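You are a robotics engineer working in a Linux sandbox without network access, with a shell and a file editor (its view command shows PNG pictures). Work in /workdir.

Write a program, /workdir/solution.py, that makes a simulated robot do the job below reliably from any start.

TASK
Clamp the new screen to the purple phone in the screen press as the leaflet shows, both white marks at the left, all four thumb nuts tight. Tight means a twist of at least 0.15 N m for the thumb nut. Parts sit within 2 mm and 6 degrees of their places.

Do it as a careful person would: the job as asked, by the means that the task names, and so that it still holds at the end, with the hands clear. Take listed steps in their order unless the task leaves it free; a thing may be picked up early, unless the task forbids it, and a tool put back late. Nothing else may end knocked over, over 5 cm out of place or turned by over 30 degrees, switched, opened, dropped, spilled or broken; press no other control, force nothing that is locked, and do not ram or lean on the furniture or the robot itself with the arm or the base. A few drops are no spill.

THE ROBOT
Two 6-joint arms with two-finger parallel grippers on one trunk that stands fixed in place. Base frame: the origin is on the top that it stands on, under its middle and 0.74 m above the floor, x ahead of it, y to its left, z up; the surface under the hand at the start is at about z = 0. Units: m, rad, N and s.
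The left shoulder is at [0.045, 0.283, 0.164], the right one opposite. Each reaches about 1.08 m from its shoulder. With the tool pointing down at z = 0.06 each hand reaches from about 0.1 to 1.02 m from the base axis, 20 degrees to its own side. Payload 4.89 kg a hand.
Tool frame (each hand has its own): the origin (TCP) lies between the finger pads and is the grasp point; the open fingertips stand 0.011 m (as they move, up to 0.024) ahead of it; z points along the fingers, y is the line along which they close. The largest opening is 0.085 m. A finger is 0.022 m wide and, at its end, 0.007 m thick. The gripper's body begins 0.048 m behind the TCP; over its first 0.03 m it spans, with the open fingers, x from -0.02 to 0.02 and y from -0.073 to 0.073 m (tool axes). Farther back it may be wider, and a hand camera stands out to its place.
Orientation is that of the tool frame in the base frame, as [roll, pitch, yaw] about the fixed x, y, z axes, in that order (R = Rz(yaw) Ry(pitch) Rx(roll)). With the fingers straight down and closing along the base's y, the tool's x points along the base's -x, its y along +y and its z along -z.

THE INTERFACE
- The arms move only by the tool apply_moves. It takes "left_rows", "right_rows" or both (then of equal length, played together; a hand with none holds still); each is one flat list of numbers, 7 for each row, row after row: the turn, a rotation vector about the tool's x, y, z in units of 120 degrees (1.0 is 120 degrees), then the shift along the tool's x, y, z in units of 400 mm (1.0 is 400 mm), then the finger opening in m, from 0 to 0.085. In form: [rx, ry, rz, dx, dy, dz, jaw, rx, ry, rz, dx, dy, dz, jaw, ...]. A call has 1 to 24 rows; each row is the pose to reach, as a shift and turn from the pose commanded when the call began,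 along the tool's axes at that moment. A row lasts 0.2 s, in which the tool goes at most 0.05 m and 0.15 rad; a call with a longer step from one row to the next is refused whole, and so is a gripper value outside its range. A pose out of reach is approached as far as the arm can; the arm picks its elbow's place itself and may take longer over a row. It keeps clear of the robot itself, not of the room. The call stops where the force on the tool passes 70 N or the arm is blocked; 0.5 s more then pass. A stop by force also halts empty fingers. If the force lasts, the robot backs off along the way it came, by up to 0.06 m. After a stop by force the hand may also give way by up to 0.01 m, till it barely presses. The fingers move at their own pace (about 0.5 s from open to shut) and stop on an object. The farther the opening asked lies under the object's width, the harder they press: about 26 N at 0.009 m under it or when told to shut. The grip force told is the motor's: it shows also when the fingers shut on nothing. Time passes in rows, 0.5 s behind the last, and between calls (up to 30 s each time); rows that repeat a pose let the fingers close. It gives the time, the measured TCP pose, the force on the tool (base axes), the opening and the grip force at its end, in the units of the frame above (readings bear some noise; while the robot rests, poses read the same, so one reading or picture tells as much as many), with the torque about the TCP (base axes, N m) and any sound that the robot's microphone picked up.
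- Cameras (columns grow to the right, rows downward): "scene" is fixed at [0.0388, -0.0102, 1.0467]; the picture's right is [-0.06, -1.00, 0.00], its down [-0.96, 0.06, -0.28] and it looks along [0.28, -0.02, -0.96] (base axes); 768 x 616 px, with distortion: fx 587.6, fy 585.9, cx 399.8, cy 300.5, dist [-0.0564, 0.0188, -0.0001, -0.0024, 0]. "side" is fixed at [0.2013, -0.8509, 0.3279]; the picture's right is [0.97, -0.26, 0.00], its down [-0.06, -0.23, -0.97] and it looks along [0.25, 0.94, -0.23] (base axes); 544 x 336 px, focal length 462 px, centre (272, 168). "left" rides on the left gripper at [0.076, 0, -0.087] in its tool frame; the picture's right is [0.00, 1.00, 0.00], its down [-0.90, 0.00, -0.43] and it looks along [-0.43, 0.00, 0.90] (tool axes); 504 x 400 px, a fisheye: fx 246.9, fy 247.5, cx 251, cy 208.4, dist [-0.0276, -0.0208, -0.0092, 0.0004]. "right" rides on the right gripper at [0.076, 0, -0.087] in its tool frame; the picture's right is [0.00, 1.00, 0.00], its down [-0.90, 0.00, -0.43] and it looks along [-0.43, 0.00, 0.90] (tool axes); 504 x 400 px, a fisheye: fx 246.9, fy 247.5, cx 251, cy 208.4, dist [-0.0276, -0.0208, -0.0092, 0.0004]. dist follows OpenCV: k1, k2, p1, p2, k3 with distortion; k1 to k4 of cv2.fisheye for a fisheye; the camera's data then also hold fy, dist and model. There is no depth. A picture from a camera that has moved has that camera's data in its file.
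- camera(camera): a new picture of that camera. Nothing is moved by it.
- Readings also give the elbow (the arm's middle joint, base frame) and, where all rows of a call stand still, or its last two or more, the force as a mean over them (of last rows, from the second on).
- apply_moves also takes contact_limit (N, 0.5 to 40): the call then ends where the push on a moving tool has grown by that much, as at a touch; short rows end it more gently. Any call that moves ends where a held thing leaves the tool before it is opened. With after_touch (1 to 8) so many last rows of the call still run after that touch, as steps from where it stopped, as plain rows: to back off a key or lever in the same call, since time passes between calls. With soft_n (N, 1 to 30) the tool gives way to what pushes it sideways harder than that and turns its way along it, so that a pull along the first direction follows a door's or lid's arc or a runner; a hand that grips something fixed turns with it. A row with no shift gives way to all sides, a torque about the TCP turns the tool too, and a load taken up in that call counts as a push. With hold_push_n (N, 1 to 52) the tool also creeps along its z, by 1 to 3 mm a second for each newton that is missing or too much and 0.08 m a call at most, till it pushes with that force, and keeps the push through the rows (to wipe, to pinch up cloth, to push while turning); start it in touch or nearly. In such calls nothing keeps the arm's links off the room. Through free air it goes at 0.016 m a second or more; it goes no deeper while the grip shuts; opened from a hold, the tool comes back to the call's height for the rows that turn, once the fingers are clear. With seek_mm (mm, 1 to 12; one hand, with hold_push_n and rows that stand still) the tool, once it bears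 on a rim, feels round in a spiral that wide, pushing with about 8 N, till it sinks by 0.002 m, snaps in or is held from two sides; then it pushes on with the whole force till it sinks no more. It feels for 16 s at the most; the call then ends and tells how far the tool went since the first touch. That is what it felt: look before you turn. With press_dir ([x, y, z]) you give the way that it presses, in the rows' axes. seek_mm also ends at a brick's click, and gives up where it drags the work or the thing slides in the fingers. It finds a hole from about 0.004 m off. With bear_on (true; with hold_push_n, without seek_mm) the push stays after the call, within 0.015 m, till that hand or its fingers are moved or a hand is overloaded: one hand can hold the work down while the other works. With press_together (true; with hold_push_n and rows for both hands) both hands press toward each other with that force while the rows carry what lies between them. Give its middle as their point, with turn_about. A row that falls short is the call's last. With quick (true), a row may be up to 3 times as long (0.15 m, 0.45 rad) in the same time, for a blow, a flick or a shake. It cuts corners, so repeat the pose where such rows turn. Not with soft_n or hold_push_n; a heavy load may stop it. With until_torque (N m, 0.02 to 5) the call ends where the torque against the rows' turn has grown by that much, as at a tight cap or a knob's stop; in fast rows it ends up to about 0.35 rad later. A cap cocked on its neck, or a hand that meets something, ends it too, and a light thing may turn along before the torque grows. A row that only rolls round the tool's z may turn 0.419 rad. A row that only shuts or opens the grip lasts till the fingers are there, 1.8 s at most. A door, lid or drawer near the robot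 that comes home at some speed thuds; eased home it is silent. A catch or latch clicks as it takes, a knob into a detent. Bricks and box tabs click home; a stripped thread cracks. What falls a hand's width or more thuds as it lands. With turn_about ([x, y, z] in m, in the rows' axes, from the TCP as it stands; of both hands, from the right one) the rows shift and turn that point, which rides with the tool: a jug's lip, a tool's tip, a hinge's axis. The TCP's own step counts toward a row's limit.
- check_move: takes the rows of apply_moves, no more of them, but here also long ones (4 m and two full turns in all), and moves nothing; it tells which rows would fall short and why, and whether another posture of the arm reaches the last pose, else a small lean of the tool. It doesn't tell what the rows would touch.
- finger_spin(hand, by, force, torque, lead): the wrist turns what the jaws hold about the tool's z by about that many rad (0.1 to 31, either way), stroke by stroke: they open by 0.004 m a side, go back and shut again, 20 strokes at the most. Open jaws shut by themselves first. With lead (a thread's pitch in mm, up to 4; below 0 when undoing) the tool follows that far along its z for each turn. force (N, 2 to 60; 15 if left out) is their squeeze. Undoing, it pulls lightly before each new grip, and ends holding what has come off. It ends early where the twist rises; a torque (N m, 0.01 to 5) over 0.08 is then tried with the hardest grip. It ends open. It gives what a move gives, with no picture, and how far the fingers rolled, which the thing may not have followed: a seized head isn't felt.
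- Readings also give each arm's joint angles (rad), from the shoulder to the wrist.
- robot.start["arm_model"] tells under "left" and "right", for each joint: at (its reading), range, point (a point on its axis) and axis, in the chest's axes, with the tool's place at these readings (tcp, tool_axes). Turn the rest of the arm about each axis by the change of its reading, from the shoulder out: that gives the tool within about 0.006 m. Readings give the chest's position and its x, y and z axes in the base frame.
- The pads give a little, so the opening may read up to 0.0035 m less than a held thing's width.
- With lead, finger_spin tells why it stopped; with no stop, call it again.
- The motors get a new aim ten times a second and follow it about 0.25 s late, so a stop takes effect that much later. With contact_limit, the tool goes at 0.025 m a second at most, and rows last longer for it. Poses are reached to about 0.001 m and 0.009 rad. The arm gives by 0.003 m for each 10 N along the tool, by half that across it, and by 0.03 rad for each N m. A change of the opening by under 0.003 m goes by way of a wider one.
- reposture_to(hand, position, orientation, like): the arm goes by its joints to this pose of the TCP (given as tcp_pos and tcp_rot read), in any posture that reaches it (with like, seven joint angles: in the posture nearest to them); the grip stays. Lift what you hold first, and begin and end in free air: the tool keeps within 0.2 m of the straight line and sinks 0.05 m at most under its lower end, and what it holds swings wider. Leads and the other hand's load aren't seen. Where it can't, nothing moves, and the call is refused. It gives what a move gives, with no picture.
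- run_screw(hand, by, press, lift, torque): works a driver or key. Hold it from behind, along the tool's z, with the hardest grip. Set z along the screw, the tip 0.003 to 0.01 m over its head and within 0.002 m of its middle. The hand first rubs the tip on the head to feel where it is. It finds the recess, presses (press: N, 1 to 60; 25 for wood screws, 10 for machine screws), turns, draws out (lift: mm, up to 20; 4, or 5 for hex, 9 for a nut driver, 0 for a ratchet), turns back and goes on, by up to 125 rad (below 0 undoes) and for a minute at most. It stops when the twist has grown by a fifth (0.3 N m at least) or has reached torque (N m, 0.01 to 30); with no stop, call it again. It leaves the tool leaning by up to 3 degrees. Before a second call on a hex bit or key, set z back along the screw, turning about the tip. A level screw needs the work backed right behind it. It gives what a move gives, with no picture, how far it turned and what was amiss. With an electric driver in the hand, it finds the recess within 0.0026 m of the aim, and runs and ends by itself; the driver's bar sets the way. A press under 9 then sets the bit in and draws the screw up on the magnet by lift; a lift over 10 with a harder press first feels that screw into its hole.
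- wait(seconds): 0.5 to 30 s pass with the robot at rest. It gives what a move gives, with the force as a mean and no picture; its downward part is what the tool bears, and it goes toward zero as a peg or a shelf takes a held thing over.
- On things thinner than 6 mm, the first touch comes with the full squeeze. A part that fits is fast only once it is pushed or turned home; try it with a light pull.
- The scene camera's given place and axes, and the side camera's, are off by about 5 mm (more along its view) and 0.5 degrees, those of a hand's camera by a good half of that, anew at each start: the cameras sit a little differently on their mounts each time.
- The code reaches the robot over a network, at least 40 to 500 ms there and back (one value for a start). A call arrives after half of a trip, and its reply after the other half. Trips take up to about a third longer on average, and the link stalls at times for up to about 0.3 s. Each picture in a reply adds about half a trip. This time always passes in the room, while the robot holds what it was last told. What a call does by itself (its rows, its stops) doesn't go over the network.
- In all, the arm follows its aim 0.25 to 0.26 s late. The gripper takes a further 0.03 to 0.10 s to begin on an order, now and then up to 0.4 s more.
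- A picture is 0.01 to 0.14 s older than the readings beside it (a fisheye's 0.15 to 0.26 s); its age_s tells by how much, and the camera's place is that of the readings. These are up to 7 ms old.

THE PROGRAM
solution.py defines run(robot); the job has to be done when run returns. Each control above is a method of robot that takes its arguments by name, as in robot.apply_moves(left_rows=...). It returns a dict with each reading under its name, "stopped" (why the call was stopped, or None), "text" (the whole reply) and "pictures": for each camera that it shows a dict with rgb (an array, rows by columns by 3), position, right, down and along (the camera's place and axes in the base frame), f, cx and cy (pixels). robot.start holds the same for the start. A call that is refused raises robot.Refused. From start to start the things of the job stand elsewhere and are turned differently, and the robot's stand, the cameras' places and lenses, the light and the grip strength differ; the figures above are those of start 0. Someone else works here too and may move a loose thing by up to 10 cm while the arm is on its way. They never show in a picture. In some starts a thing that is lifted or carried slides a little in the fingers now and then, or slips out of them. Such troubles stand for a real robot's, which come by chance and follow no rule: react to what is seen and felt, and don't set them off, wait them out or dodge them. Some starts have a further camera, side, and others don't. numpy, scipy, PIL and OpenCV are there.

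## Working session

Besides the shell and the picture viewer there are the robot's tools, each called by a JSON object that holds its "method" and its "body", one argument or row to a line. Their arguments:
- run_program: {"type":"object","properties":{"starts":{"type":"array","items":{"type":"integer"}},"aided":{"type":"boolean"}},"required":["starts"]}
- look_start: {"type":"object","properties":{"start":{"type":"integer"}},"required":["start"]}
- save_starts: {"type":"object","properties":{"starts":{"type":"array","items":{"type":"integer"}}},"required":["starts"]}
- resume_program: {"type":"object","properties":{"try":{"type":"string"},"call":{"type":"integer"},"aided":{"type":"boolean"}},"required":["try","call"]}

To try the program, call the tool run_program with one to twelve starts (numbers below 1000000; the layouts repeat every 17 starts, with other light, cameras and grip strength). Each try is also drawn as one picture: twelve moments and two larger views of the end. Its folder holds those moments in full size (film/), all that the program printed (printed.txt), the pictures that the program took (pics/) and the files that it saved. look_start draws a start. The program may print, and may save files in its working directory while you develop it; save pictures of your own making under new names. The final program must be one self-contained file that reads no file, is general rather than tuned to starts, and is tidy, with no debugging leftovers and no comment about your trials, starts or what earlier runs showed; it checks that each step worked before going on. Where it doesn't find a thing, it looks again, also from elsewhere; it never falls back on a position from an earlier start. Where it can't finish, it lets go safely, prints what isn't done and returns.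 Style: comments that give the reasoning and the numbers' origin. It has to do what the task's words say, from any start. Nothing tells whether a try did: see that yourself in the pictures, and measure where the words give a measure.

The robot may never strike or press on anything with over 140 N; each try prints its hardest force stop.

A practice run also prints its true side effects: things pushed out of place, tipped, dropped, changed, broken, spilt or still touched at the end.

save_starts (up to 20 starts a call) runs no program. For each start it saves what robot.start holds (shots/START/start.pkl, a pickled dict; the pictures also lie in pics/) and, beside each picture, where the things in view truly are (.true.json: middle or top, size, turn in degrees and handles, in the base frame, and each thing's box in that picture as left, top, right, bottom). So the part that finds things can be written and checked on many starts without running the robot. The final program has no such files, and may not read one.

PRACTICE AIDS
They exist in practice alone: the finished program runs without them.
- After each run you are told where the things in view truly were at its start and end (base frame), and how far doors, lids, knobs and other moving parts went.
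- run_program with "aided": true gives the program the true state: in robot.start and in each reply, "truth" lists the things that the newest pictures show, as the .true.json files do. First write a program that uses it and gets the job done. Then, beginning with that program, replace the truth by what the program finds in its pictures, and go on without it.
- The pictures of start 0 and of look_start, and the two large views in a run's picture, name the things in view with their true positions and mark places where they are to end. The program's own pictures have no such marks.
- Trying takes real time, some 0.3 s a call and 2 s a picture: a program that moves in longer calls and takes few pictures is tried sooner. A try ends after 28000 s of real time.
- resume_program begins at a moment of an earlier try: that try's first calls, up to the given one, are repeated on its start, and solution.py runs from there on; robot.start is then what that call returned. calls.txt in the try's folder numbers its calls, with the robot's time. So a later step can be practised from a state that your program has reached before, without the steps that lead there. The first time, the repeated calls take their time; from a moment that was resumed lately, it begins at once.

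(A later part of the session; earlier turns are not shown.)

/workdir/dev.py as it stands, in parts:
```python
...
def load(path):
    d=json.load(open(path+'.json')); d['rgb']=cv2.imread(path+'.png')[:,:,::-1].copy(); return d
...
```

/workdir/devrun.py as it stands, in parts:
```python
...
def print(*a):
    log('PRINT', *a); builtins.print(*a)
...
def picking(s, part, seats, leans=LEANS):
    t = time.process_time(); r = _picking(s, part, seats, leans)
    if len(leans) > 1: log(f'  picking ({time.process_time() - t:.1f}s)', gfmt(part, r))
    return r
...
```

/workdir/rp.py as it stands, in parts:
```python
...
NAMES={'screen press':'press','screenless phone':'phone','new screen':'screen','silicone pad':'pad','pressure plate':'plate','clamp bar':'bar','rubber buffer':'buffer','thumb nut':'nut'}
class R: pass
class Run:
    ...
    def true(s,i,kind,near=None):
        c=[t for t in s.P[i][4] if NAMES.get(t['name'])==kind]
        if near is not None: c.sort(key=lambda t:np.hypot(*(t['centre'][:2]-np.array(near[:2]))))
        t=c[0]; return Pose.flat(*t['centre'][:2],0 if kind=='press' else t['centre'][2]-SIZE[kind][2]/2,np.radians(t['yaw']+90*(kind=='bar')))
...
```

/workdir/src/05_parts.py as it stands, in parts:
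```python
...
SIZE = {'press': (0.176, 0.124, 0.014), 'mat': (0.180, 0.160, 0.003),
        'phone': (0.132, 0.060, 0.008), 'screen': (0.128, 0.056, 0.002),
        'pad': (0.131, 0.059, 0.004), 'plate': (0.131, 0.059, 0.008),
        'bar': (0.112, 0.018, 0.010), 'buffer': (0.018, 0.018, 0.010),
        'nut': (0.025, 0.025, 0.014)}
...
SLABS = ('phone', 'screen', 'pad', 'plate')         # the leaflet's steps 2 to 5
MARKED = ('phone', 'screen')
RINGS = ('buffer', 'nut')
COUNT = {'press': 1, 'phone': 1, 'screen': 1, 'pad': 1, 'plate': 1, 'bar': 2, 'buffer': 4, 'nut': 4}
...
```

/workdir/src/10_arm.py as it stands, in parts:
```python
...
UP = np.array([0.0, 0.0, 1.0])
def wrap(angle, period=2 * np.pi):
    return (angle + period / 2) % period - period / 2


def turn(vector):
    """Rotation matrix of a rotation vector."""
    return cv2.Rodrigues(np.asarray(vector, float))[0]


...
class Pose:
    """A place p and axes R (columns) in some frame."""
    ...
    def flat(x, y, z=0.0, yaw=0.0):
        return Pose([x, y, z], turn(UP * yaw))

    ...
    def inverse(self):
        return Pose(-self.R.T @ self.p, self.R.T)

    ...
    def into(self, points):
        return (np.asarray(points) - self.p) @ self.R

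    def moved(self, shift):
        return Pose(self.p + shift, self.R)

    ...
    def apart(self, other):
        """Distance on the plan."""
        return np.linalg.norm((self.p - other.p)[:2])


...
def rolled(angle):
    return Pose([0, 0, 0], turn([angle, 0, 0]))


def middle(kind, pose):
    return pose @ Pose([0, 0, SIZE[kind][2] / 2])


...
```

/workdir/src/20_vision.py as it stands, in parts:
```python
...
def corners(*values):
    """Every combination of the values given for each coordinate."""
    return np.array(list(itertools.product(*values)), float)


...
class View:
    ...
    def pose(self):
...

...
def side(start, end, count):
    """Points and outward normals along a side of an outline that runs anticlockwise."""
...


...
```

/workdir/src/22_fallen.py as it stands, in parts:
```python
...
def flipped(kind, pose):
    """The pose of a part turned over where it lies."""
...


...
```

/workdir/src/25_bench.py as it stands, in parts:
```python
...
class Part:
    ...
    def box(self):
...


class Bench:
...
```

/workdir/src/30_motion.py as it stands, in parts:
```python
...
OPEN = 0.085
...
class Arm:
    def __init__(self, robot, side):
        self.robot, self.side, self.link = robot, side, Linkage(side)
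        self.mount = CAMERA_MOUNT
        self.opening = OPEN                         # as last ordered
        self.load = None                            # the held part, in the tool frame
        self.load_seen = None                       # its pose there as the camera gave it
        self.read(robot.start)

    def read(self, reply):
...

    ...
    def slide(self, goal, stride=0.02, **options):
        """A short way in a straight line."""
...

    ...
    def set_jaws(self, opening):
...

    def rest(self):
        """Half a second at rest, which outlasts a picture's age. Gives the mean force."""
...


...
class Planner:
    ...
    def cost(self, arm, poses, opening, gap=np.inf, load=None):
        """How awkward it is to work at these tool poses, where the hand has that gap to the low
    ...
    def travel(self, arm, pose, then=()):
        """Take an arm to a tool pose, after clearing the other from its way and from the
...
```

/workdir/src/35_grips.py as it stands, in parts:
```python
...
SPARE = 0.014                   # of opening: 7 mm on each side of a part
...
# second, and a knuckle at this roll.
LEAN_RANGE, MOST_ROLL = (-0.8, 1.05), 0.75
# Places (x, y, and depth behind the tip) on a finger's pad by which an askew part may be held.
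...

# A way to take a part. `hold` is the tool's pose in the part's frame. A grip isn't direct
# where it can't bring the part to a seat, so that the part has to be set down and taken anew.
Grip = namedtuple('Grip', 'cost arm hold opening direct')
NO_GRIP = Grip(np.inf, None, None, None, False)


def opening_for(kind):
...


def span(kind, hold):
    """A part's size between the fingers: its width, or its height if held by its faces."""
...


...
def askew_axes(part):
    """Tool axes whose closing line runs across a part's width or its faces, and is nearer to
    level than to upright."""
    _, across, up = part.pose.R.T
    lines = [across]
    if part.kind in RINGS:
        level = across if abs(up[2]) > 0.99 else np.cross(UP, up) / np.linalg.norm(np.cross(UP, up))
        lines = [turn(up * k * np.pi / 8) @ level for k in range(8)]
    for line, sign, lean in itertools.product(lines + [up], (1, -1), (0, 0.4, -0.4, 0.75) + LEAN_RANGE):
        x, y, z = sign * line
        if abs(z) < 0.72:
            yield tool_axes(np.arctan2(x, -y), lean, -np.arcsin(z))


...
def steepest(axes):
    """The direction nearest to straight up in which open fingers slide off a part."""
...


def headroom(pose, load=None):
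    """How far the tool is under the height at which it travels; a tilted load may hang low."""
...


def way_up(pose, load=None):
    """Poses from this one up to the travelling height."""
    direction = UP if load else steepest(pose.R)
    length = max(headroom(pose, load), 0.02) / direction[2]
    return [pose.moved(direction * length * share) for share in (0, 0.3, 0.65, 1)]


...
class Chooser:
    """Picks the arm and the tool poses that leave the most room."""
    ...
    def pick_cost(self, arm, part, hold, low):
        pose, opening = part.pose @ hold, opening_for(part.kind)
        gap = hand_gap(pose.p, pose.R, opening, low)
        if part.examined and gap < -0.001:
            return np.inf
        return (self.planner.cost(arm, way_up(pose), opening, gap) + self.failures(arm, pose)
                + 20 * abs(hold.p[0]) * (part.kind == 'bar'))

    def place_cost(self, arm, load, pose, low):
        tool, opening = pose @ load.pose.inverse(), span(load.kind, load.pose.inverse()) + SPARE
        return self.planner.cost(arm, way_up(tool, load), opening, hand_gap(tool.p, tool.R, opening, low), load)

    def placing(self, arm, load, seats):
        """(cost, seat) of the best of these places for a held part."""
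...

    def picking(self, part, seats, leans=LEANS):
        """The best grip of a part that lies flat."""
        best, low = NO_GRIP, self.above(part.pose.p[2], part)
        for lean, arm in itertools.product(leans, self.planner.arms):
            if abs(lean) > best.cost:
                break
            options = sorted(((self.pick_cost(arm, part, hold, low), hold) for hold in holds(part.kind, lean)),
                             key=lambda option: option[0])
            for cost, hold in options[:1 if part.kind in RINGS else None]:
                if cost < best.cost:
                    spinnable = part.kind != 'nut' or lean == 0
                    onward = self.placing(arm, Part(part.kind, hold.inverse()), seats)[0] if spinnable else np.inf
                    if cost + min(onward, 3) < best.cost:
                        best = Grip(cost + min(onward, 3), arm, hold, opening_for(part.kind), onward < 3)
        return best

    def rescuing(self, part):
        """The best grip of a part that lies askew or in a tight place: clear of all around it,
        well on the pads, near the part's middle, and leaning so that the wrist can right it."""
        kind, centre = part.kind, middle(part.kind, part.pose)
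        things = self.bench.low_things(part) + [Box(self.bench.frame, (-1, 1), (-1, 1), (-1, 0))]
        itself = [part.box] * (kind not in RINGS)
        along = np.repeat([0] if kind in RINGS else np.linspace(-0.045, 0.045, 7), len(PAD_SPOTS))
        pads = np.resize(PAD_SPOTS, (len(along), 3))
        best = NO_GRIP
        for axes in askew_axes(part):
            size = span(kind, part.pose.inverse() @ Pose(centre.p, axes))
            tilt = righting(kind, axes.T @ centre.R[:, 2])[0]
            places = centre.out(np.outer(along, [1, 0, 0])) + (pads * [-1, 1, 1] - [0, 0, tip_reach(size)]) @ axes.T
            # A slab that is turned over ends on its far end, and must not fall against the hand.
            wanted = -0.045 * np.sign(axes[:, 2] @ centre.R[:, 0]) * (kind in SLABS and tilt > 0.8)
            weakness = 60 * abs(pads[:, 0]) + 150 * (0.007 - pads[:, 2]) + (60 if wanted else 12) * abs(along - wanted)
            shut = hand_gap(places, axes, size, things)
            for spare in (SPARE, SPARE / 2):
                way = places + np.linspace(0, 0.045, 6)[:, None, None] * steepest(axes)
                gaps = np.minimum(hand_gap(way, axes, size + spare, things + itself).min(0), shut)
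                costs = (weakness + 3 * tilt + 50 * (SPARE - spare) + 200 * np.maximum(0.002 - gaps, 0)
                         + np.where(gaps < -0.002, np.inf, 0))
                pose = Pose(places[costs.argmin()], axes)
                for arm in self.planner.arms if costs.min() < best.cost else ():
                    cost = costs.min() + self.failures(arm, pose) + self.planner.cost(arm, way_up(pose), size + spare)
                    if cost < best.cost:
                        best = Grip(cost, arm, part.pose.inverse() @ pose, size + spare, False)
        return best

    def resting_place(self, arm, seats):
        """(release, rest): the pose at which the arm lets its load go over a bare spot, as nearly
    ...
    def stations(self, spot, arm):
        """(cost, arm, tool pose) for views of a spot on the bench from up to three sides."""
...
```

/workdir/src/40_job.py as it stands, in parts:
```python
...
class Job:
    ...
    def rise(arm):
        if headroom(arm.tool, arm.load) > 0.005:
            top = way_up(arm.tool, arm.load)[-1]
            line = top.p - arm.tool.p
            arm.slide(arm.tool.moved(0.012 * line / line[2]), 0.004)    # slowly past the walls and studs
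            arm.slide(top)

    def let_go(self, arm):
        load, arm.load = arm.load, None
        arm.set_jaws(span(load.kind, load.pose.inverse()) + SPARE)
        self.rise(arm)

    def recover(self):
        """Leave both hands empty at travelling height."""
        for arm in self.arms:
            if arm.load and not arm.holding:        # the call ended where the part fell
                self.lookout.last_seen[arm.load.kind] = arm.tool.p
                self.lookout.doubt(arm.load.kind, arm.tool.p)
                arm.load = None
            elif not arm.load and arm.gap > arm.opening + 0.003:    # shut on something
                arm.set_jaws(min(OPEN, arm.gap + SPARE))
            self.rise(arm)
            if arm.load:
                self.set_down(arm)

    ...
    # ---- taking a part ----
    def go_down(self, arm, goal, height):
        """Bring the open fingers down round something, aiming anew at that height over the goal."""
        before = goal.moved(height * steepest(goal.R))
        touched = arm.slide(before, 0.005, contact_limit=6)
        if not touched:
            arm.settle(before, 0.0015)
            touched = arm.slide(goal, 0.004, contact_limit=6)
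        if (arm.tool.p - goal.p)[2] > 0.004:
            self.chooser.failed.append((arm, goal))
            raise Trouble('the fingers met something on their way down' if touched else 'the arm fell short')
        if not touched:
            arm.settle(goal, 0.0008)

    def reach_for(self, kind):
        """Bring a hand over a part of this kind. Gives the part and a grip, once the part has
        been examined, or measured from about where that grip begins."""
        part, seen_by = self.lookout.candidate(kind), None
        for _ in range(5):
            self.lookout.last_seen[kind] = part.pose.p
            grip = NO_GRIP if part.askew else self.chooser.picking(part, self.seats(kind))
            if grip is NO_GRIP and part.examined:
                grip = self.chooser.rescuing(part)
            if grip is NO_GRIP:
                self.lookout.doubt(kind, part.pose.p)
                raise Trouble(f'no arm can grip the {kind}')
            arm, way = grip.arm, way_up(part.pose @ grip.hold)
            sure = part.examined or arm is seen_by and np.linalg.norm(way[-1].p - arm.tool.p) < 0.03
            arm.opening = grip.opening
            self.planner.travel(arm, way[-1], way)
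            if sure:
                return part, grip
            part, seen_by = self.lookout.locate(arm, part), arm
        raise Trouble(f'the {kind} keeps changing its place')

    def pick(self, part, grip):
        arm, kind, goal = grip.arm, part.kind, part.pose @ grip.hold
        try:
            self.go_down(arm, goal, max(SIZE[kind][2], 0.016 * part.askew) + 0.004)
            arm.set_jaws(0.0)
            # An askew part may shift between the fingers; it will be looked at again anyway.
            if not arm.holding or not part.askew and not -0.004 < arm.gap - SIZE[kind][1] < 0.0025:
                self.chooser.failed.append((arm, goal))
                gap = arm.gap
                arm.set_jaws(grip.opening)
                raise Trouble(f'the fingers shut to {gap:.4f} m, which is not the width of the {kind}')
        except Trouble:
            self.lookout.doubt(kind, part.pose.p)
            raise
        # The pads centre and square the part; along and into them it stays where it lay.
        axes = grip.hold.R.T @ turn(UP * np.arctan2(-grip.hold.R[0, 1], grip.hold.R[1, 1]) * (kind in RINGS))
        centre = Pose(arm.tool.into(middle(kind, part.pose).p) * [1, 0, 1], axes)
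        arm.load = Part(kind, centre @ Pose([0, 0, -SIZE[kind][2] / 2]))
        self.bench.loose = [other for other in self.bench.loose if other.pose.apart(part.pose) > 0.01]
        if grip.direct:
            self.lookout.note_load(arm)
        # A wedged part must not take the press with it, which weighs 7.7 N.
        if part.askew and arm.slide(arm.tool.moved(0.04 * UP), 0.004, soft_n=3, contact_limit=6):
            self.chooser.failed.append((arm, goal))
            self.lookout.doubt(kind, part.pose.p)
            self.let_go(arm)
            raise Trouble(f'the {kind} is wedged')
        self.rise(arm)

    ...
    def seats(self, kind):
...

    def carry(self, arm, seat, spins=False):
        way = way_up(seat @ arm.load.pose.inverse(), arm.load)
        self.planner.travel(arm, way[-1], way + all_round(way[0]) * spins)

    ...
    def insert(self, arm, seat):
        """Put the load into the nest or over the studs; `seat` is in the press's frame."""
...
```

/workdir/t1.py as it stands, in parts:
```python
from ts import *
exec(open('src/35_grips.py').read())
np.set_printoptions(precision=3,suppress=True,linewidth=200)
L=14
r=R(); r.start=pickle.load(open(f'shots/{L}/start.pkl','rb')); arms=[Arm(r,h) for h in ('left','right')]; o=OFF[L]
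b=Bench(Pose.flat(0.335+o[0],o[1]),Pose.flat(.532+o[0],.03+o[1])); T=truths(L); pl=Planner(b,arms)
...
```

```bash
cd /workdir && python3 - <<'EOF'
def sub(f, a, b, n=1):
    s = open(f).read(); assert s.count(a) >= 1, (f, a); s = s.replace(a, b) if n == 0 else s.replace(a, b, n); open(f, 'w').write(s)
sub('src/40_job.py', """            elif not arm.load and arm.gap > arm.opening + 0.003:    # shut on something
                arm.set_jaws(min(OPEN, arm.gap + SPARE))
""", """            elif not arm.load and abs(arm.gap - arm.opening) > 0.003:   # shut on something
                arm.set_jaws(np.clip(arm.gap + SPARE, arm.opening, OPEN))
""")
EOF
cat ts.py | head -30
cat > tp.py <<'EOF'
# planner test with true places and a kinematic stand-in for the robot; "askew" first = rescue test
exec(open('rp.py').read())
import dev
OFF=dev.OFF
def truths(L):
    T={}
    for f in glob.glob(f'shots/{L}/pics/*.true.json')+glob.glob(f'shots/{L+17}/pics/*.true.json')+glob.glob(f'shots/{L+34}/pics/*.true.json'):
        J=json.load(open(f)); J=J if isinstance(J,list) else J.get('things',J.get('truth'))
        for t in J:
            if t['name'] in NAMES: T[t['name'],round(t['centre'][0],2),round(t['centre'][1],2)]=t
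    out=[]
    for t in T.values():
        k=NAMES[t['name']]; p=Pose.flat(*t['centre'][:2],0 if k=='press' else t['centre'][2]-SIZE[k][2]/2,np.radians(t['yaw']+90*(k=='bar')))
        if p.p[1]>OFF[L][1]-0.44 and all(q.apart(p)>0.012 for _,q in out): out.append((k,p))
    return out
LEAF={0:(.519,-.038),1:(.532,.042),2:(.553,-.04),3:(.545,0),4:(.55,-.003),5:(.503,.027),6:(.545,-.009),7:(.532,.057),8:(.546,0),9:(.55,0),10:(.554,.021),11:(.512,.059),12:(.541,0),13:(.535,.013),14:(.532,.03),15:(.543,0),16:(.5,.069)}
def fake(arm,poses,**k): arm.tool=poses[-1]; arm.rows+=len(poses); arm.calls+=1
Arm.play=fake
ASK=sys.argv[1]=='askew'
for L in map(int,sys.argv[1+ASK:]):
    r=R(); r.start=pickle.load(open(f'shots/{L}/start.pkl','rb')); arms=[Arm(r,h) for h in ('left','right')]; o=OFF[L]
    for a in arms: a.rows=a.calls=0
    b=Bench(Pose.flat(0.335+o[0],o[1]),Pose.flat(LEAF[L][0]+o[0],LEAF[L][1]+o[1])); T=truths(L)
    b.press=[p for k,p in T if k=='press'][0]
    if abs(wrap(b.press.yaw+np.pi/2))>0.7: b.press=Pose.flat(*b.press.p,-np.pi/2)
    b.loose=[Part(k,p) for k,p in T if k not in('press','leaflet')]
    pl=Planner(b,arms); ch=Chooser(b,pl); out=f'L{L}: '+''.join(str(len(ch.stations(b.press.p,a))) for a in arms)+' '; t0=time.time(); rng=np.random.default_rng(L)
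    for kind in SLABS+('bar',)+RINGS:
        queue=[p for p in b.loose if p.kind==kind][:COUNT[kind]]
        if ASK and queue:
            p=queue[0]; p.examined=p.askew=True; w,h=SIZE[kind][1:]
            if kind in MARKED or kind=='nut' and L%2: p.pose=flipped(kind,p.pose)
            elif kind in SLABS: p.pose=b.press@Pose([*rng.normal(0,.004,2),.04],turn([0,0,rng.normal(0,.15)])@turn([rng.normal(0,.15),rng.normal(0,.15),0]))
            else: p.pose=Pose.flat(*p.pose.p[:2],w/2,p.pose.yaw+(kind!='bar')*rng.uniform(0,6))@rolled(np.pi/2)@Pose([0,0,-h/2])
        while queue:
            part=queue.pop(0); local=b.seats(kind); seats=[b.press@s for s in local]
            try:
                t=time.time(); G=ch.rescuing(part) if part.askew else ch.picking(part,seats); c,arm,hold,op,direct=G; t=time.time()-t
                if arm is None: out+=f'\n  !!{kind}{part.pose.p} NO GRIP\n'; b.fitted.append(Part(kind,local[0])); continue
                g=part.pose@hold; u=g.R[2]; lean=np.arctan2(u[0],-u[2])
                out+='*'*part.askew+f"{kind[:2]}:{arm.side[0]}{c:.1f}"+(f'/{lean:.2f}' if abs(lean)>0.01 else '')+(f'@{g.into(middle(kind,part.pose).p)*1000}({t:.0f}s)' if part.askew else '')+('' if direct else '>')+' '
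                arm.opening=op; pl.travel(arm,way_up(g)[-1],way_up(g)); arm.load=Part(kind,hold.inverse()); arm.gap=span(kind,hold); b.loose.remove(part); arm.tool=way_up(g,arm.load)[-1]
                t=time.time(); seat,rest=(ch.placing(arm,arm.load,seats)[1],None) if direct else ch.resting_place(arm,seats); t=time.time()-t
                if seat is None: out+='\n  !!NO SPOT\n'; arm.load=None; b.fitted.append(Part(kind,local[0])); continue
                w=way_up(seat@hold,arm.load); pl.travel(arm,w[-1],w); low=arm.load; arm.load=None
                if direct: k=int(np.argmin([s.apart(seat) for s in seats])); b.fitted.append(Part(kind,local.pop(k)))
                else:
                    p=Part(kind,rest); b.loose.append(p); queue.insert(0,p); tl=np.arccos(np.clip(seat.R[2,2] if kind in MARKED+('nut',) else abs(seat.R[2,2]),-1,1)); out+=f'{rest.p[:2]}t{tl:.2f} fall{Part(kind,seat).box.corners[:,2].min()*1000:.0f}({t:.0f}s) '
                    if kind=='nut' and tl>1.2: p.examined=p.askew=True; p.pose=Pose.flat(*rest.p[:2],.0125,rest.yaw)@rolled(np.pi/2)@Pose([0,0,-.007])
            except Trouble as e: out+=f'\n  !!{e}\n'; arm.load=None; b.fitted.append(Part(kind,local[0]))
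    print(out,f'| rows {sum(a.rows for a in arms)} {time.time()-t0:.0f}s',flush=True)
EOF
export OMP_NUM_THREADS=1; (timeout 500 python3 tp.py 0 1 2 3 4 5 6 7 8 9 10 11 12 13 14 15 16 > tmp/tp1.txt 2>&1 &) ; timeout 500 python3 tp.py askew 0 1 4 14 2>&1 | tail -20; cat tmp/tp1.txt
```

```text
# survey test on saved starts
import pickle, sys, time, json, glob
exec(''.join(open('src/'+f).read() for f in ('00_head.py','05_parts.py','10_arm.py','20_vision.py','25_bench.py','30_motion.py')))
from dev import OFF
np.set_printoptions(precision=0,suppress=True,linewidth=200)
NAMES={'screen press':'press','screenless phone':'phone','new screen':'screen','silicone pad':'pad','pressure plate':'plate','clamp bar':'bar','rubber buffer':'buffer','thumb nut':'nut','leaflet':'leaflet'}
def truths(L):
    T=[]
    for s in (L,L+17,L+34):
        for f in glob.glob(f'shots/{s}/pics/*.true.json'):
            for t in json.load(open(f))['things']:
                if t['name'] in NAMES and not any(k==NAMES[t['name']] and np.hypot(*(p.p[:2]-t['centre'][:2]))<0.015 for k,p in T):
                    T.append((NAMES[t['name']],Pose.flat(*t['centre'][:2],max(0,t['foot_top_z'][0]),np.radians(t['yaw']+(90 if 'bar' in t['name'] else 0)))))
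    return T
class R: pass
def start_views(s):
    r=R(); r.start=pickle.load(open(f'shots/{s}/start.pkl','rb')); arms={h:Arm(r,h) for h in ('left','right')}
    V={}
    for n,pic in r.start['pictures'].items():
        a=arms.get(n); v=View(pic,a,a and a.tool)
        solids=[c+rr*BALL_SKIN for c,rr in zip(TRUNK[:,:3],TRUNK[:,3])]
        for b in arms.values():
            c,rr=b.link.balls(b.config,hand_balls(0.085))
            if b is a: c,rr=c[:,:26],rr[:26]; solids+=[b.tool.out(x) for x in finger_solids(0.085)]
            solids+=[x+y*BALL_SKIN for x,y in zip(c[0],rr)]
        v.hidden=v.masked(solids)
        if v.balance(): V[n]=v
    return arms,V
if __name__=='__main__':
  for s in map(int,sys.argv[1:]):
L0: 33 *ph:l5.6/-0.40@[-41.45  -0.    29.42](1s)> [ 0.09 -0.1 ]t1.69 fall0(0s) ph:l0.9 *sc:l5.3/-0.80@[-26.35  -0.    45.08](1s)> [0.36 0.47]t1.29 fall0(0s) sc:l0.3 *pa:l0.0@[ 0.   -0.   12.13](2s)> [ 0.11 -0.15]t0.00 fall1(0s) pa:l0.2 *pl:l0.1@[-0.   -0.   12.12](2s)> [ 0.11 -0.15]t0.00 fall0(0s) pl:l0.3 *ba:l2.6@[ 0.   -0.   17.07](1s)> [0.21 0.07]t0.82 fall6(0s) ba:l0.2 ba:l0.2 *bu:l1.4/0.75@[-5.  -0.  17.2](1s)> [0.26 0.1 ]t0.02 fall8(1s) bu:l0.2 bu:l0.2 bu:l0.4 bu:l0.8 *nu:l1.0/-0.40@[-0.  0. 17.](3s)> 
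  !!NO SPOT
nu:l0.1 nu:l0.7 nu:l0.8  | rows 494 42s
L1: 33 *ph:l5.5/-0.80@[-31.35  -0.    44.18](1s)> [0.09 0.22]t1.29 fall0(0s) ph:r0.8 *sc:l5.9/-0.80@[-26.35  -0.    45.08](2s)> [0.46 0.35]t1.29 fall0(0s) sc:l0.3 *pa:l0.2@[-0.   -0.   12.12](2s)> [ 0.04 -0.18]t0.00 fall1(0s) pa:l1.0/-0.30 *pl:l0.1@[-0.   -0.   12.13](2s)> [ 0.09 -0.2 ]t0.00 fall-0(0s) pl:l0.4 *ba:r3.1@[ 0.    0.   17.07](2s)> [0.11 0.12]t0.82 fall6(0s) ba:r0.2 ba:r1.7/0.30 *bu:r1.4/-0.40@[ 0.   0.  20.2](2s)> 
  !!NO SPOT
bu:r0.3 bu:r0.3 bu:r0.4 *nu:l5.7/-0.80@[ 9.  0. 17.](4s)> 
  !!NO SPOT
nu:l0.2 nu:r0.3 nu:r0.4  | rows 626 41s
L4: 33 *ph:l5.6/-0.40@[-41.45  -0.    29.42](1s)> [0.56 0.67]t1.69 fall0(0s) ph:l0.3 *sc:l5.2/-0.80@[-26.35  -0.    45.08](1s)> [0.53 0.7 ]t1.29 fall0(0s) sc:l0.3 *pa:l0.1@[-0.   -0.   12.13](2s)> [0.56 0.67]t0.00 fall2(0s) pa:l0.2 *pl:l0.4@[-0.   -0.   12.12](2s)> [0.56 0.67]t0.00 fall-0(0s) pl:l0.1 *ba:r3.3@[ 0.   -0.   17.07](2s)> [0.11 0.17]t0.82 fall6(3s) ba:r0.9 ba:l1.0 *bu:l1.7/-0.80@[ 5.   0.  17.2](1s)> [0.31 0.32]t0.00 fall8(4s) bu:l0.8 bu:l1.3/-0.30 bu:l0.8/-0.30 bu:l0.2 *nu:l1.2/-0.40@[ 0. -0. 17.](3s)> 
  !!NO SPOT
nu:l0.1 nu:l0.1 nu:r4.6/0.80> [0.46 0.22]t0.00 fall-0(0s) nu:l0.5  | rows 651 48s
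L14: 33 *ph:l5.8/0.75@[32.93 -0.   42.57](2s)> [ 0.14 -0.15]t1.59 fall0(0s) ph:l0.4 *sc:l5.3/-0.80@[-26.35  -0.    45.08](1s)> [0.51 0.4 ]t1.29 fall0(0s) sc:l0.5 *pa:l1.3@[ 0.   -0.   15.12](2s)> [ 0.14 -0.15]t0.00 fall0(0s) pa:l0.2 *pl:l0.2@[ 0.   -0.   12.12](2s)> [ 0.14 -0.15]t0.00 fall0(0s) pl:l0.3 *ba:r3.1@[-0.   -0.   17.07](1s)> [0.14 0.22]t0.82 fall6(0s) ba:r0.5 ba:r1.6/0.30 *bu:l1.8/-0.80@[ 9.   0.  17.2](2s)> [0.43 0.1 ]t0.00 fall11(1s) bu:l0.2 
  !!buffer[0.14 0.33 0.  ] NO GRIP
bu:l0.1 bu:l0.1 *nu:l0.8/-0.40@[ 0. -0. 17.](2s)> 
  !!NO SPOT
nu:l0.1 nu:l0.1 nu:r0.3  | rows 490 34s
L0: 33 ph:l0.8 sc:l0.1 pa:l0.3 pl:l0.3 ba:l0.1 ba:l0.2 bu:r0.8 bu:l0.5 bu:l0.4 bu:l0.8 nu:l0.1 nu:l0.1 nu:r0.6 nu:r0.7  | rows 304 18s
L1: 33 ph:r0.8 sc:l0.3 pa:l0.5 pl:r0.4 ba:r0.1 ba:r1.7/-0.30 bu:r0.2 bu:r0.2 bu:r0.4 bu:r0.4 nu:r0.1 nu:r0.1 nu:r0.2 nu:r0.4  | rows 289 16s
L2: 33 ph:l0.4 sc:l0.1 pa:l0.6 pl:l0.6 ba:l0.1 ba:l0.8 bu:l0.9/-0.30 bu:l0.4 bu:l0.2 bu:l0.2 nu:l0.1 nu:l0.3 nu:l0.7 nu:r0.8  | rows 279 20s
L3: 33 ph:l0.8 sc:l0.1 pa:r0.3 pl:r0.1 ba:l0.9/-0.30 ba:r0.5 bu:r0.4 bu:l0.5 bu:l0.1 bu:l0.1 nu:l0.0 nu:l0.1 nu:r0.2 nu:r0.1  | rows 317 12s
L4: 33 ph:l0.5 sc:l0.1 pa:l0.2 pl:l0.1 ba:r1.6 ba:l1.0 bu:l1.9/-0.55 bu:l1.2/-0.30 bu:l0.8/-0.30 bu:l0.2 nu:l0.1 nu:l0.1 nu:l0.2 nu:r4.6/0.80> [0.46 0.22]t0.00 fall-0(0s) nu:l0.5  | rows 486 21s
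L5: 33 ph:l0.4 sc:l0.1 pa:l0.6 pl:r0.3 ba:r1.6/0.30 ba:r0.1 bu:l0.5 bu:l0.1 bu:l0.2 bu:l0.1 nu:l0.1 nu:l0.7 nu:r0.4 nu:r0.2  | rows 309 14s
L6: 33 ph:l0.8 sc:l0.1 pa:r0.3 pl:r0.1 ba:r0.1 ba:r0.1 bu:l0.2 bu:l0.1 bu:l0.1 bu:l0.1 nu:l0.1 nu:l0.1 nu:l0.3 nu:r0.7  | rows 260 9s
L7: 33 ph:l3.4/-0.30> [0.46 0.75]t0.00 fall-0(1s) ph:l0.9 sc:l0.7 pa:l0.7 pl:l0.6 ba:l0.2 ba:r2.5 bu:l1.4 bu:l0.3 bu:l0.5 bu:l2.0/-0.55 nu:l0.1 nu:l0.3 nu:l0.3 nu:r1.4  | rows 400 19s
L8: 33 ph:l0.7 sc:l0.1 pa:l0.3 pl:l0.3 ba:l1.1 ba:l0.1 bu:l0.1 bu:l0.1 bu:r0.7 bu:r0.1 nu:r0.0 nu:r0.1 nu:r0.1 nu:r0.5  | rows 241 13s
L9: 33 ph:l0.6 sc:l0.1 pa:l0.3 pl:l0.3 ba:l1.3 ba:l0.1 bu:l0.7 bu:l0.9/-0.30 bu:l0.2 bu:l0.1 nu:l0.1 nu:l0.1 nu:r0.3 nu:r0.3  | rows 288 16s
```

```bash
cd /workdir && cat tmp/tp1.txt | tail -8; python3 - <<'EOF'
def sub(f, a, b, n=1):
    s = open(f).read(); assert s.count(a) >= 1, (f, a); s = s.replace(a, b) if n == 0 else s.replace(a, b, n); open(f, 'w').write(s)
g = 'src/35_grips.py'; j = 'src/40_job.py'
sub(g, "LEAN_RANGE, MOST_ROLL = (-0.8, 1.05), 0.75", "LEAN_RANGE, MOST_ROLL = (-0.8, 0.92), 0.75")
sub(g, "(0, 0.4, -0.4, 0.75) + LEAN_RANGE", "(0, 0.35, -0.35, 0.7) + LEAN_RANGE")
sub(g, """# A way to take a part. `hold` is the tool's pose in the part's frame. A grip isn't direct
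# where it can't bring the part to a seat, so that the part has to be set down and taken anew.
Grip = namedtuple('Grip', 'cost arm hold opening direct')
NO_GRIP = Grip(np.inf, None, None, None, False)
""", """# A way to take a part. `hold` is the tool's pose in the part's frame, `out` the direction from
# which the hand comes. A grip isn't direct where it can't bring the part to a seat, so that the
# part has to be set down and taken anew.
Grip = namedtuple('Grip', 'cost arm hold out opening direct')
NO_GRIP = Grip(np.inf, None, None, None, None, False)
""")
sub(g, """def way_up(pose, load=None):
    \"\"\"Poses from this one up to the travelling height.\"\"\"
    direction = UP if load else steepest(pose.R)
""", """def way_up(pose, direction=UP, load=None):
    \"\"\"Poses from this one along a direction up to the travelling height.\"\"\"
""")
sub(g, "self.planner.cost(arm, way_up(pose), opening, gap)", "self.planner.cost(arm, way_up(pose, -pose.R[:, 2]), opening, gap)")
sub(g, "way_up(tool, load)", "way_up(tool, UP, load)")
sub(g, """                        best = Grip(cost + min(onward, 3), arm, hold, opening_for(part.kind), onward < 3)
""", """                        out = -part.pose.R @ hold.R[:, 2]
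                        best = Grip(cost + min(onward, 3), arm, hold, out, opening_for(part.kind), onward < 3)
""")
sub(g, """            size = span(kind, part.pose.inverse() @ Pose(centre.p, axes))
""", """            size, out = span(kind, part.pose.inverse() @ Pose(centre.p, axes)), steepest(axes)
""")
sub(g, "[:, None, None] * steepest(axes)", "[:, None, None] * out")
sub(g, """                costs = (weakness + 3 * tilt + 50 * (SPARE - spare) + 200 * np.maximum(0.002 - gaps, 0)
                         + np.where(gaps < -0.002, np.inf, 0))
""", """                # A part that is let go past the upright falls back as it was.
                costs = (weakness + 3 * tilt + 2 * (tilt > 1.5) + 50 * (SPARE - spare)
                         + np.where(gaps < -0.002, np.inf, 200 * np.maximum(0.002 - gaps, 0)))
""")
sub(g, "self.planner.cost(arm, way_up(pose), size + spare)", "self.planner.cost(arm, way_up(pose, out), size + spare)")
sub(g, "part.pose.inverse() @ pose, size + spare, False)", "part.pose.inverse() @ pose, out, size + spare, False)")
sub('src/30_motion.py', """        self.load = None                            # the held part, in the tool frame
""", """        self.out = UP                               # the way back from where it has gone down
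        self.load = None                            # the held part, in the tool frame
""")
sub(j, """        if headroom(arm.tool, arm.load) > 0.005:
            top = way_up(arm.tool, arm.load)[-1]
            line = top.p - arm.tool.p
            arm.slide(arm.tool.moved(0.012 * line / line[2]), 0.004)    # slowly past the walls and studs
            arm.slide(top)
""", """        if headroom(arm.tool, arm.load) > 0.005:
            top = way_up(arm.tool, arm.out, arm.load)[-1]
            arm.slide(arm.tool.moved(0.012 * arm.out), 0.004)       # slowly past the walls and studs
            arm.slide(top)
        arm.out = UP
""")
sub(j, """        load, arm.load = arm.load, None
        arm.set_jaws(span(""", """        load, arm.load, arm.out = arm.load, None, steepest(arm.tool.R)
        arm.set_jaws(span(""")
sub(j, """    def go_down(self, arm, goal, height):
        \"\"\"Bring the open fingers down round something, aiming anew at that height over the goal.\"\"\"
        before = goal.moved(height * steepest(goal.R))
""", """    def go_down(self, arm, goal, height, out=UP):
        \"\"\"Bring the open fingers down round something, aiming anew at that height over the goal.\"\"\"
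        before, arm.out = goal.moved(out * height / out[2]), out
""")
sub(j, "way_up(part.pose @ grip.hold)", "way_up(part.pose @ grip.hold, grip.out)")
sub(j, "max(SIZE[kind][2], 0.016 * part.askew) + 0.004)", "max(SIZE[kind][2], 0.016 * part.askew) + 0.004, grip.out)")
sub(j, "way_up(seat @ arm.load.pose.inverse(), arm.load)", "way_up(seat @ arm.load.pose.inverse(), UP, arm.load)")
sub('tp.py', "c,arm,hold,op,direct=G", "c,arm,hold,d,op,direct=G")
sub('tp.py', "pl.travel(arm,way_up(g)[-1],way_up(g))", "pl.travel(arm,way_up(g,d)[-1],way_up(g,d))")
sub('tp.py', "way_up(g,arm.load)", "way_up(g,d,arm.load)")
sub('tp.py', "way_up(seat@hold,arm.load)", "way_up(seat@hold,UP,arm.load)")
EOF
export OMP_NUM_THREADS=1; (timeout 500 python3 tp.py 1 4 7 10 11 12 13 14 15 16 > tmp/tp1.txt 2>&1 &) ; timeout 500 python3 tp.py askew 0 1 4 7 14 2>&1 | tail -20; cat tmp/tp1.txt
```

```text
L4: 33 ph:l0.5 sc:l0.1 pa:l0.2 pl:l0.1 ba:r1.6 ba:l1.0 bu:l1.9/-0.55 bu:l1.2/-0.30 bu:l0.8/-0.30 bu:l0.2 nu:l0.1 nu:l0.1 nu:l0.2 nu:r4.6/0.80> [0.46 0.22]t0.00 fall-0(0s) nu:l0.5  | rows 486 21s
L5: 33 ph:l0.4 sc:l0.1 pa:l0.6 pl:r0.3 ba:r1.6/0.30 ba:r0.1 bu:l0.5 bu:l0.1 bu:l0.2 bu:l0.1 nu:l0.1 nu:l0.7 nu:r0.4 nu:r0.2  | rows 309 14s
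L6: 33 ph:l0.8 sc:l0.1 pa:r0.3 pl:r0.1 ba:r0.1 ba:r0.1 bu:l0.2 bu:l0.1 bu:l0.1 bu:l0.1 nu:l0.1 nu:l0.1 nu:l0.3 nu:r0.7  | rows 260 9s
L7: 33 ph:l3.4/-0.30> [0.46 0.75]t0.00 fall-0(1s) ph:l0.9 sc:l0.7 pa:l0.7 pl:l0.6 ba:l0.2 ba:r2.5 bu:l1.4 bu:l0.3 bu:l0.5 bu:l2.0/-0.55 nu:l0.1 nu:l0.3 nu:l0.3 nu:r1.4  | rows 400 19s
L8: 33 ph:l0.7 sc:l0.1 pa:l0.3 pl:l0.3 ba:l1.1 ba:l0.1 bu:l0.1 bu:l0.1 bu:r0.7 bu:r0.1 nu:r0.0 nu:r0.1 nu:r0.1 nu:r0.5  | rows 241 13s
L9: 33 ph:l0.6 sc:l0.1 pa:l0.3 pl:l0.3 ba:l1.3 ba:l0.1 bu:l0.7 bu:l0.9/-0.30 bu:l0.2 bu:l0.1 nu:l0.1 nu:l0.1 nu:r0.3 nu:r0.3  | rows 288 16s
L10: 33 ph:r0.7 sc:l0.4 pa:l0.5 pl:l0.5 ba:l0.1 ba:l0.5 bu:l0.2 bu:l0.1 bu:l0.2 bu:l0.1 nu:l0.1 nu:l0.2 nu:l0.4 nu:l1.0  | rows 261 12s
L11: 33 ph:l0.4 sc:l0.1 pa:l0.6 pl:r0.4 ba:r0.3 ba:r0.1 bu:l0.4 bu:l0.1 bu:l0.8/0.30 bu:l0.1 nu:l0.1 nu:l0.5 nu:l0.5 nu:r0.5  | rows 286 14s
L0: 33 *ph:l6.1/0.92@[27.26  0.   47.7 ](2s)> [ 0.09 -0.1 ]t1.42 fall0(1s) ph:l0.8 *sc:l5.7/-0.80@[-26.35  -0.    45.08](2s)> [0.36 0.47]t1.42 fall0(0s) sc:l0.3 *pa:l0.0@[ 0.   -0.   12.13](3s)> [ 0.11 -0.15]t0.00 fall1(1s) pa:l0.2 *pl:l0.1@[-0.   -0.   12.12](3s)> [ 0.11 -0.15]t0.00 fall0(1s) pl:l0.3 *ba:l2.6@[ 0.   -0.   17.07](2s)> [0.21 0.07]t0.82 fall6(0s) ba:l0.2 ba:l0.2 *bu:l1.5/-0.80@[ 5.   0.  17.2](2s)> [0.26 0.1 ]t0.00 fall8(1s) bu:l0.2 bu:l0.2 bu:l0.4 bu:l0.8 *nu:l1.3/0.70@[ 0. -0. 17.](4s)> [0.46 0.02]t0.07 fall2(1s) nu:l0.2 nu:l0.1 nu:l0.7 nu:l0.8  | rows 606 68s
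L1: 33 *ph:l5.9/-0.80@[-31.35  -0.    44.18](2s)> [0.09 0.22]t1.42 fall-0(0s) ph:r0.8 *sc:l6.2/0.92@[22.26  0.   48.6 ](2s)> [0.09 0.2 ]t1.42 fall0(0s) sc:r0.5 *pa:r0.2@[ 0.    0.   12.12](4s)> [0.09 0.22]t0.00 fall1(0s) pa:r0.5 *pl:r0.1@[-0.   -0.   12.13](4s)> [0.04 0.2 ]t0.00 fall-0(1s) pl:r0.7 *ba:r2.7@[ 0.    0.   17.07](2s)> [0.11 0.12]t0.82 fall6(0s) ba:r0.2 ba:r1.6/-0.30 *bu:r1.5/-0.80@[ 5.   0.  17.2](2s)> [0.44 0.1 ]t0.00 fall8(1s) bu:r0.2 bu:r0.2 bu:r0.4 bu:r0.4 *nu:l6.1/-0.80@[ 9.  0. 17.](4s)> [ 0.24 -0.05]t1.42 fall0(2s) *nu:r1.3/0.70@[ 0.  0. 17.](3s)> [ 0.24 -0.03]t0.07 fall2(1s) nu:r0.2 nu:r0.1 nu:r0.1 nu:r0.4  | rows 622 49s
L4: 33 *ph:l6.1/0.92@[27.26  0.   47.7 ](1s)> [0.56 0.67]t1.42 fall0(0s) ph:l0.3 *sc:l5.6/-0.80@[-26.35  -0.    45.08](1s)> [0.53 0.7 ]t1.42 fall-0(0s) sc:l0.3 *pa:l0.1@[-0.   -0.   12.13](2s)> [0.58 0.67]t0.00 fall2(0s) pa:l0.2 *pl:l0.4@[-0.   -0.   12.12](1s)> [0.56 0.7 ]t0.00 fall-0(0s) pl:l0.1 *ba:r3.3@[ 0.   -0.   17.07](1s)> [0.11 0.17]t0.82 fall6(2s) ba:r0.9 ba:l1.0 *bu:l1.7/-0.80@[ 5.   0.  17.2](1s)> [0.31 0.32]t0.00 fall8(2s) bu:l0.8/0.30 bu:l1.4/-0.30 bu:l0.8/-0.30 bu:l0.2 *nu:l1.5/0.70@[ 0.  0. 17.](2s)> [0.46 0.22]t0.07 fall2(1s) nu:l0.3 nu:l0.1 nu:l0.2 nu:l4.6/0.80> [0.46 0.22]t0.00 fall-0(0s) nu:l0.3  | rows 625 36s
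L7: 33 *ph:l6.1/0.92@[27.26  0.   47.7 ](1s)> [0.46 0.75]t1.42 fall0(1s) ph:l1.0 *sc:l5.6/-0.80@[-26.35  -0.    45.08](1s)> [0.49 0.72]t1.42 fall-0(0s) sc:l0.9 *pa:l0.2@[-0.   -0.   12.12](2s)> [0.44 0.75]t0.00 fall1(1s) pa:l0.7 *pl:l0.1@[ 0.   -0.   12.12](1s)> [0.04 0.14]t0.00 fall-0(0s) pl:l0.9/0.30 *ba:l2.6@[-0.    0.   17.07](1s)> [0.11 0.14]t0.82 fall6(1s) ba:l0.5 ba:r2.5 *bu:l2.1/-0.80@[ 5.  -0.  17.2](1s)> [0.41 0.45]t0.00 fall8(1s) bu:l0.2 bu:l0.3 bu:l0.5 bu:l1.6/-0.55 *nu:l6.4/-0.80@[ 9.  0. 17.](3s)> [0.41 0.42]t1.42 fall0(0s) *nu:l2.1@[-0.  0. 17.](2s)> [0.41 0.42]t0.65 fall-0(0s) nu:l0.2 nu:l0.3 nu:l0.3 nu:r1.4  | rows 673 35s
L14: 33 *ph:l6.6/0.92@[18.26  0.   47.7 ](1s)> [ 0.14 -0.15]t1.42 fall-0(0s) ph:l0.4 *sc:l5.7/-0.80@[-26.35  -0.    45.08](1s)> [0.51 0.4 ]t1.42 fall0(0s) sc:l0.4 *pa:l1.3@[ 0.   -0.   15.12](2s)> [ 0.14 -0.15]t0.00 fall0(0s) pa:l0.2 *pl:l0.2@[ 0.   -0.   12.12](2s)> [ 0.14 -0.15]t0.00 fall0(0s) pl:l0.3 *ba:r3.1@[-0.   -0.   17.07](1s)> [0.14 0.22]t0.82 fall6(0s) ba:r0.5 ba:r1.5/0.30 *bu:l1.8/-0.80@[ 9.   0.  17.2](1s)> [0.43 0.1 ]t0.00 fall11(1s) bu:l0.2 bu:l2.7/-0.80 bu:l0.2 bu:l0.1 *nu:l1.2/0.70@[-0. -0. 17.](2s)> [0.41 0.02]t0.07 fall2(1s) nu:l0.2 nu:l0.1 nu:l0.2 nu:r0.3  | rows 603 27s
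L1: 33 ph:r0.8 sc:l0.3 pa:l0.5 pl:r0.4 ba:r0.1 ba:r1.6/-0.30 bu:r0.2 bu:r0.2 bu:r0.4 bu:r0.4 nu:r0.1 nu:r0.1 nu:r0.2 nu:r0.4  | rows 289 22s
L4: 33 ph:l0.5 sc:l0.1 pa:l0.2 pl:l0.1 ba:r1.6 ba:l1.0 bu:l1.5/-0.55 bu:l1.2/-0.30 bu:l0.8/-0.30 bu:l0.2 nu:l0.1 nu:l0.1 nu:l0.2 nu:l4.6/0.80> [0.46 0.22]t0.00 fall-0(1s) nu:l0.3  | rows 468 36s
L7: 33 ph:l3.6/0.30> [0.46 0.75]t0.00 fall-0(1s) ph:l0.9 sc:l0.7 pa:l0.7 pl:l0.6 ba:l0.2 ba:r2.5 bu:l1.4 bu:l0.3 bu:l0.5 bu:l1.6/-0.55 nu:l0.1 nu:l0.3 nu:l0.3 nu:r1.4  | rows 405 31s
L10: 33 ph:r0.7 sc:l0.4 pa:l0.5 pl:l0.5 ba:l0.1 ba:l0.5 bu:l0.2 bu:l0.1 bu:l0.2 bu:l0.1 nu:l0.1 nu:l0.2 nu:l0.4 nu:l1.0  | rows 261 12s
L11: 33 ph:l0.4 sc:l0.1 pa:l0.6 pl:r0.4 ba:r0.3 ba:r0.1 bu:l0.4 bu:l0.1 bu:l0.8/0.30 bu:l0.1 nu:l0.1 nu:l0.5 nu:l0.5 nu:r0.5  | rows 285 12s
L12: 33 ph:r1.1 sc:r0.8 pa:r0.2 pl:r0.2 ba:r2.2 ba:r0.4 bu:r0.4 bu:r0.1 bu:r1.3 bu:l0.7 nu:l0.2 nu:l0.1 nu:l0.1 nu:l0.5  | rows 285 15s
L13: 33 ph:r1.2 sc:r0.7 pa:r0.1 pl:r0.1 ba:r0.3 ba:r1.8/0.30 bu:r0.4 bu:l1.3/0.30 bu:l0.1 bu:l0.2 nu:l0.0 nu:l0.2 nu:l0.6 nu:l0.6  | rows 306 15s
L14: 33 ph:l0.7 sc:l0.1 pa:r0.3 pl:r0.1 ba:r0.4 ba:r1.5/0.30 bu:r0.4 bu:l2.9/-0.80 bu:l0.2 bu:l0.1 nu:l0.0 nu:l0.1 nu:l0.1 nu:r0.3  | rows 303 11s
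L15: 33 ph:l0.7 sc:l0.1 pa:l0.3 pl:r0.3 ba:r0.1 ba:r0.3 bu:r0.2 bu:r0.1 bu:r0.4 bu:l1.0/0.30 nu:l0.3 nu:l0.1 nu:r0.4 nu:r0.1  | rows 288 10s
L16: 33 ph:r1.3 sc:l0.8 pa:l0.1 pl:l0.1 ba:l0.9/-0.30 ba:l1.7/0.30 bu:l0.2 bu:l0.1 bu:l0.1 bu:l0.2 nu:l0.3 nu:l0.1 nu:l0.5 nu:l0.2  | rows 325 11s
L12: 33 ph:r1.1 sc:r0.8 pa:r0.2 pl:r0.2 ba:l2.1/0.55 ba:r0.5 bu:r0.4 bu:r0.1 bu:r1.3 bu:l0.7 nu:l0.2 nu:l0.1 nu:l0.1 nu:l0.5  | rows 325 17s
L13: 33 ph:r1.2 sc:r0.7 pa:r0.1 pl:r0.1 ba:r0.3 ba:r1.8/0.30 bu:r0.4 bu:l1.4/0.30 bu:l0.1 bu:l0.2 nu:l0.0 nu:l0.2 nu:l0.6 nu:l0.6  | rows 309 26s
L14: 33 ph:l0.7 sc:l0.1 pa:r0.3 pl:r0.1 ba:r0.4 ba:r1.6/0.30 bu:r0.4 
  !!buffer[0.14 0.33 0.  ] NO GRIP
bu:r0.1 bu:r0.2 nu:r0.0 nu:r0.1 nu:r0.1 nu:r0.2  | rows 239 21s
L15: 33 ph:l0.7 sc:l0.1 pa:l0.3 pl:r0.3 ba:r0.1 ba:r0.3 bu:r0.2 bu:r0.1 bu:r0.4 bu:l1.0/0.30 nu:l0.3 nu:l0.1 nu:r0.4 nu:r0.1  | rows 289 22s
L16: 33 ph:r1.3 sc:l0.8 pa:l0.1 pl:l0.1 ba:l0.9/-0.30 ba:l1.8/0.30 bu:l0.2 bu:l0.1 bu:l0.1 bu:l0.2 nu:l0.3 nu:l0.1 nu:l0.5 nu:l0.2  | rows 328 17s
```

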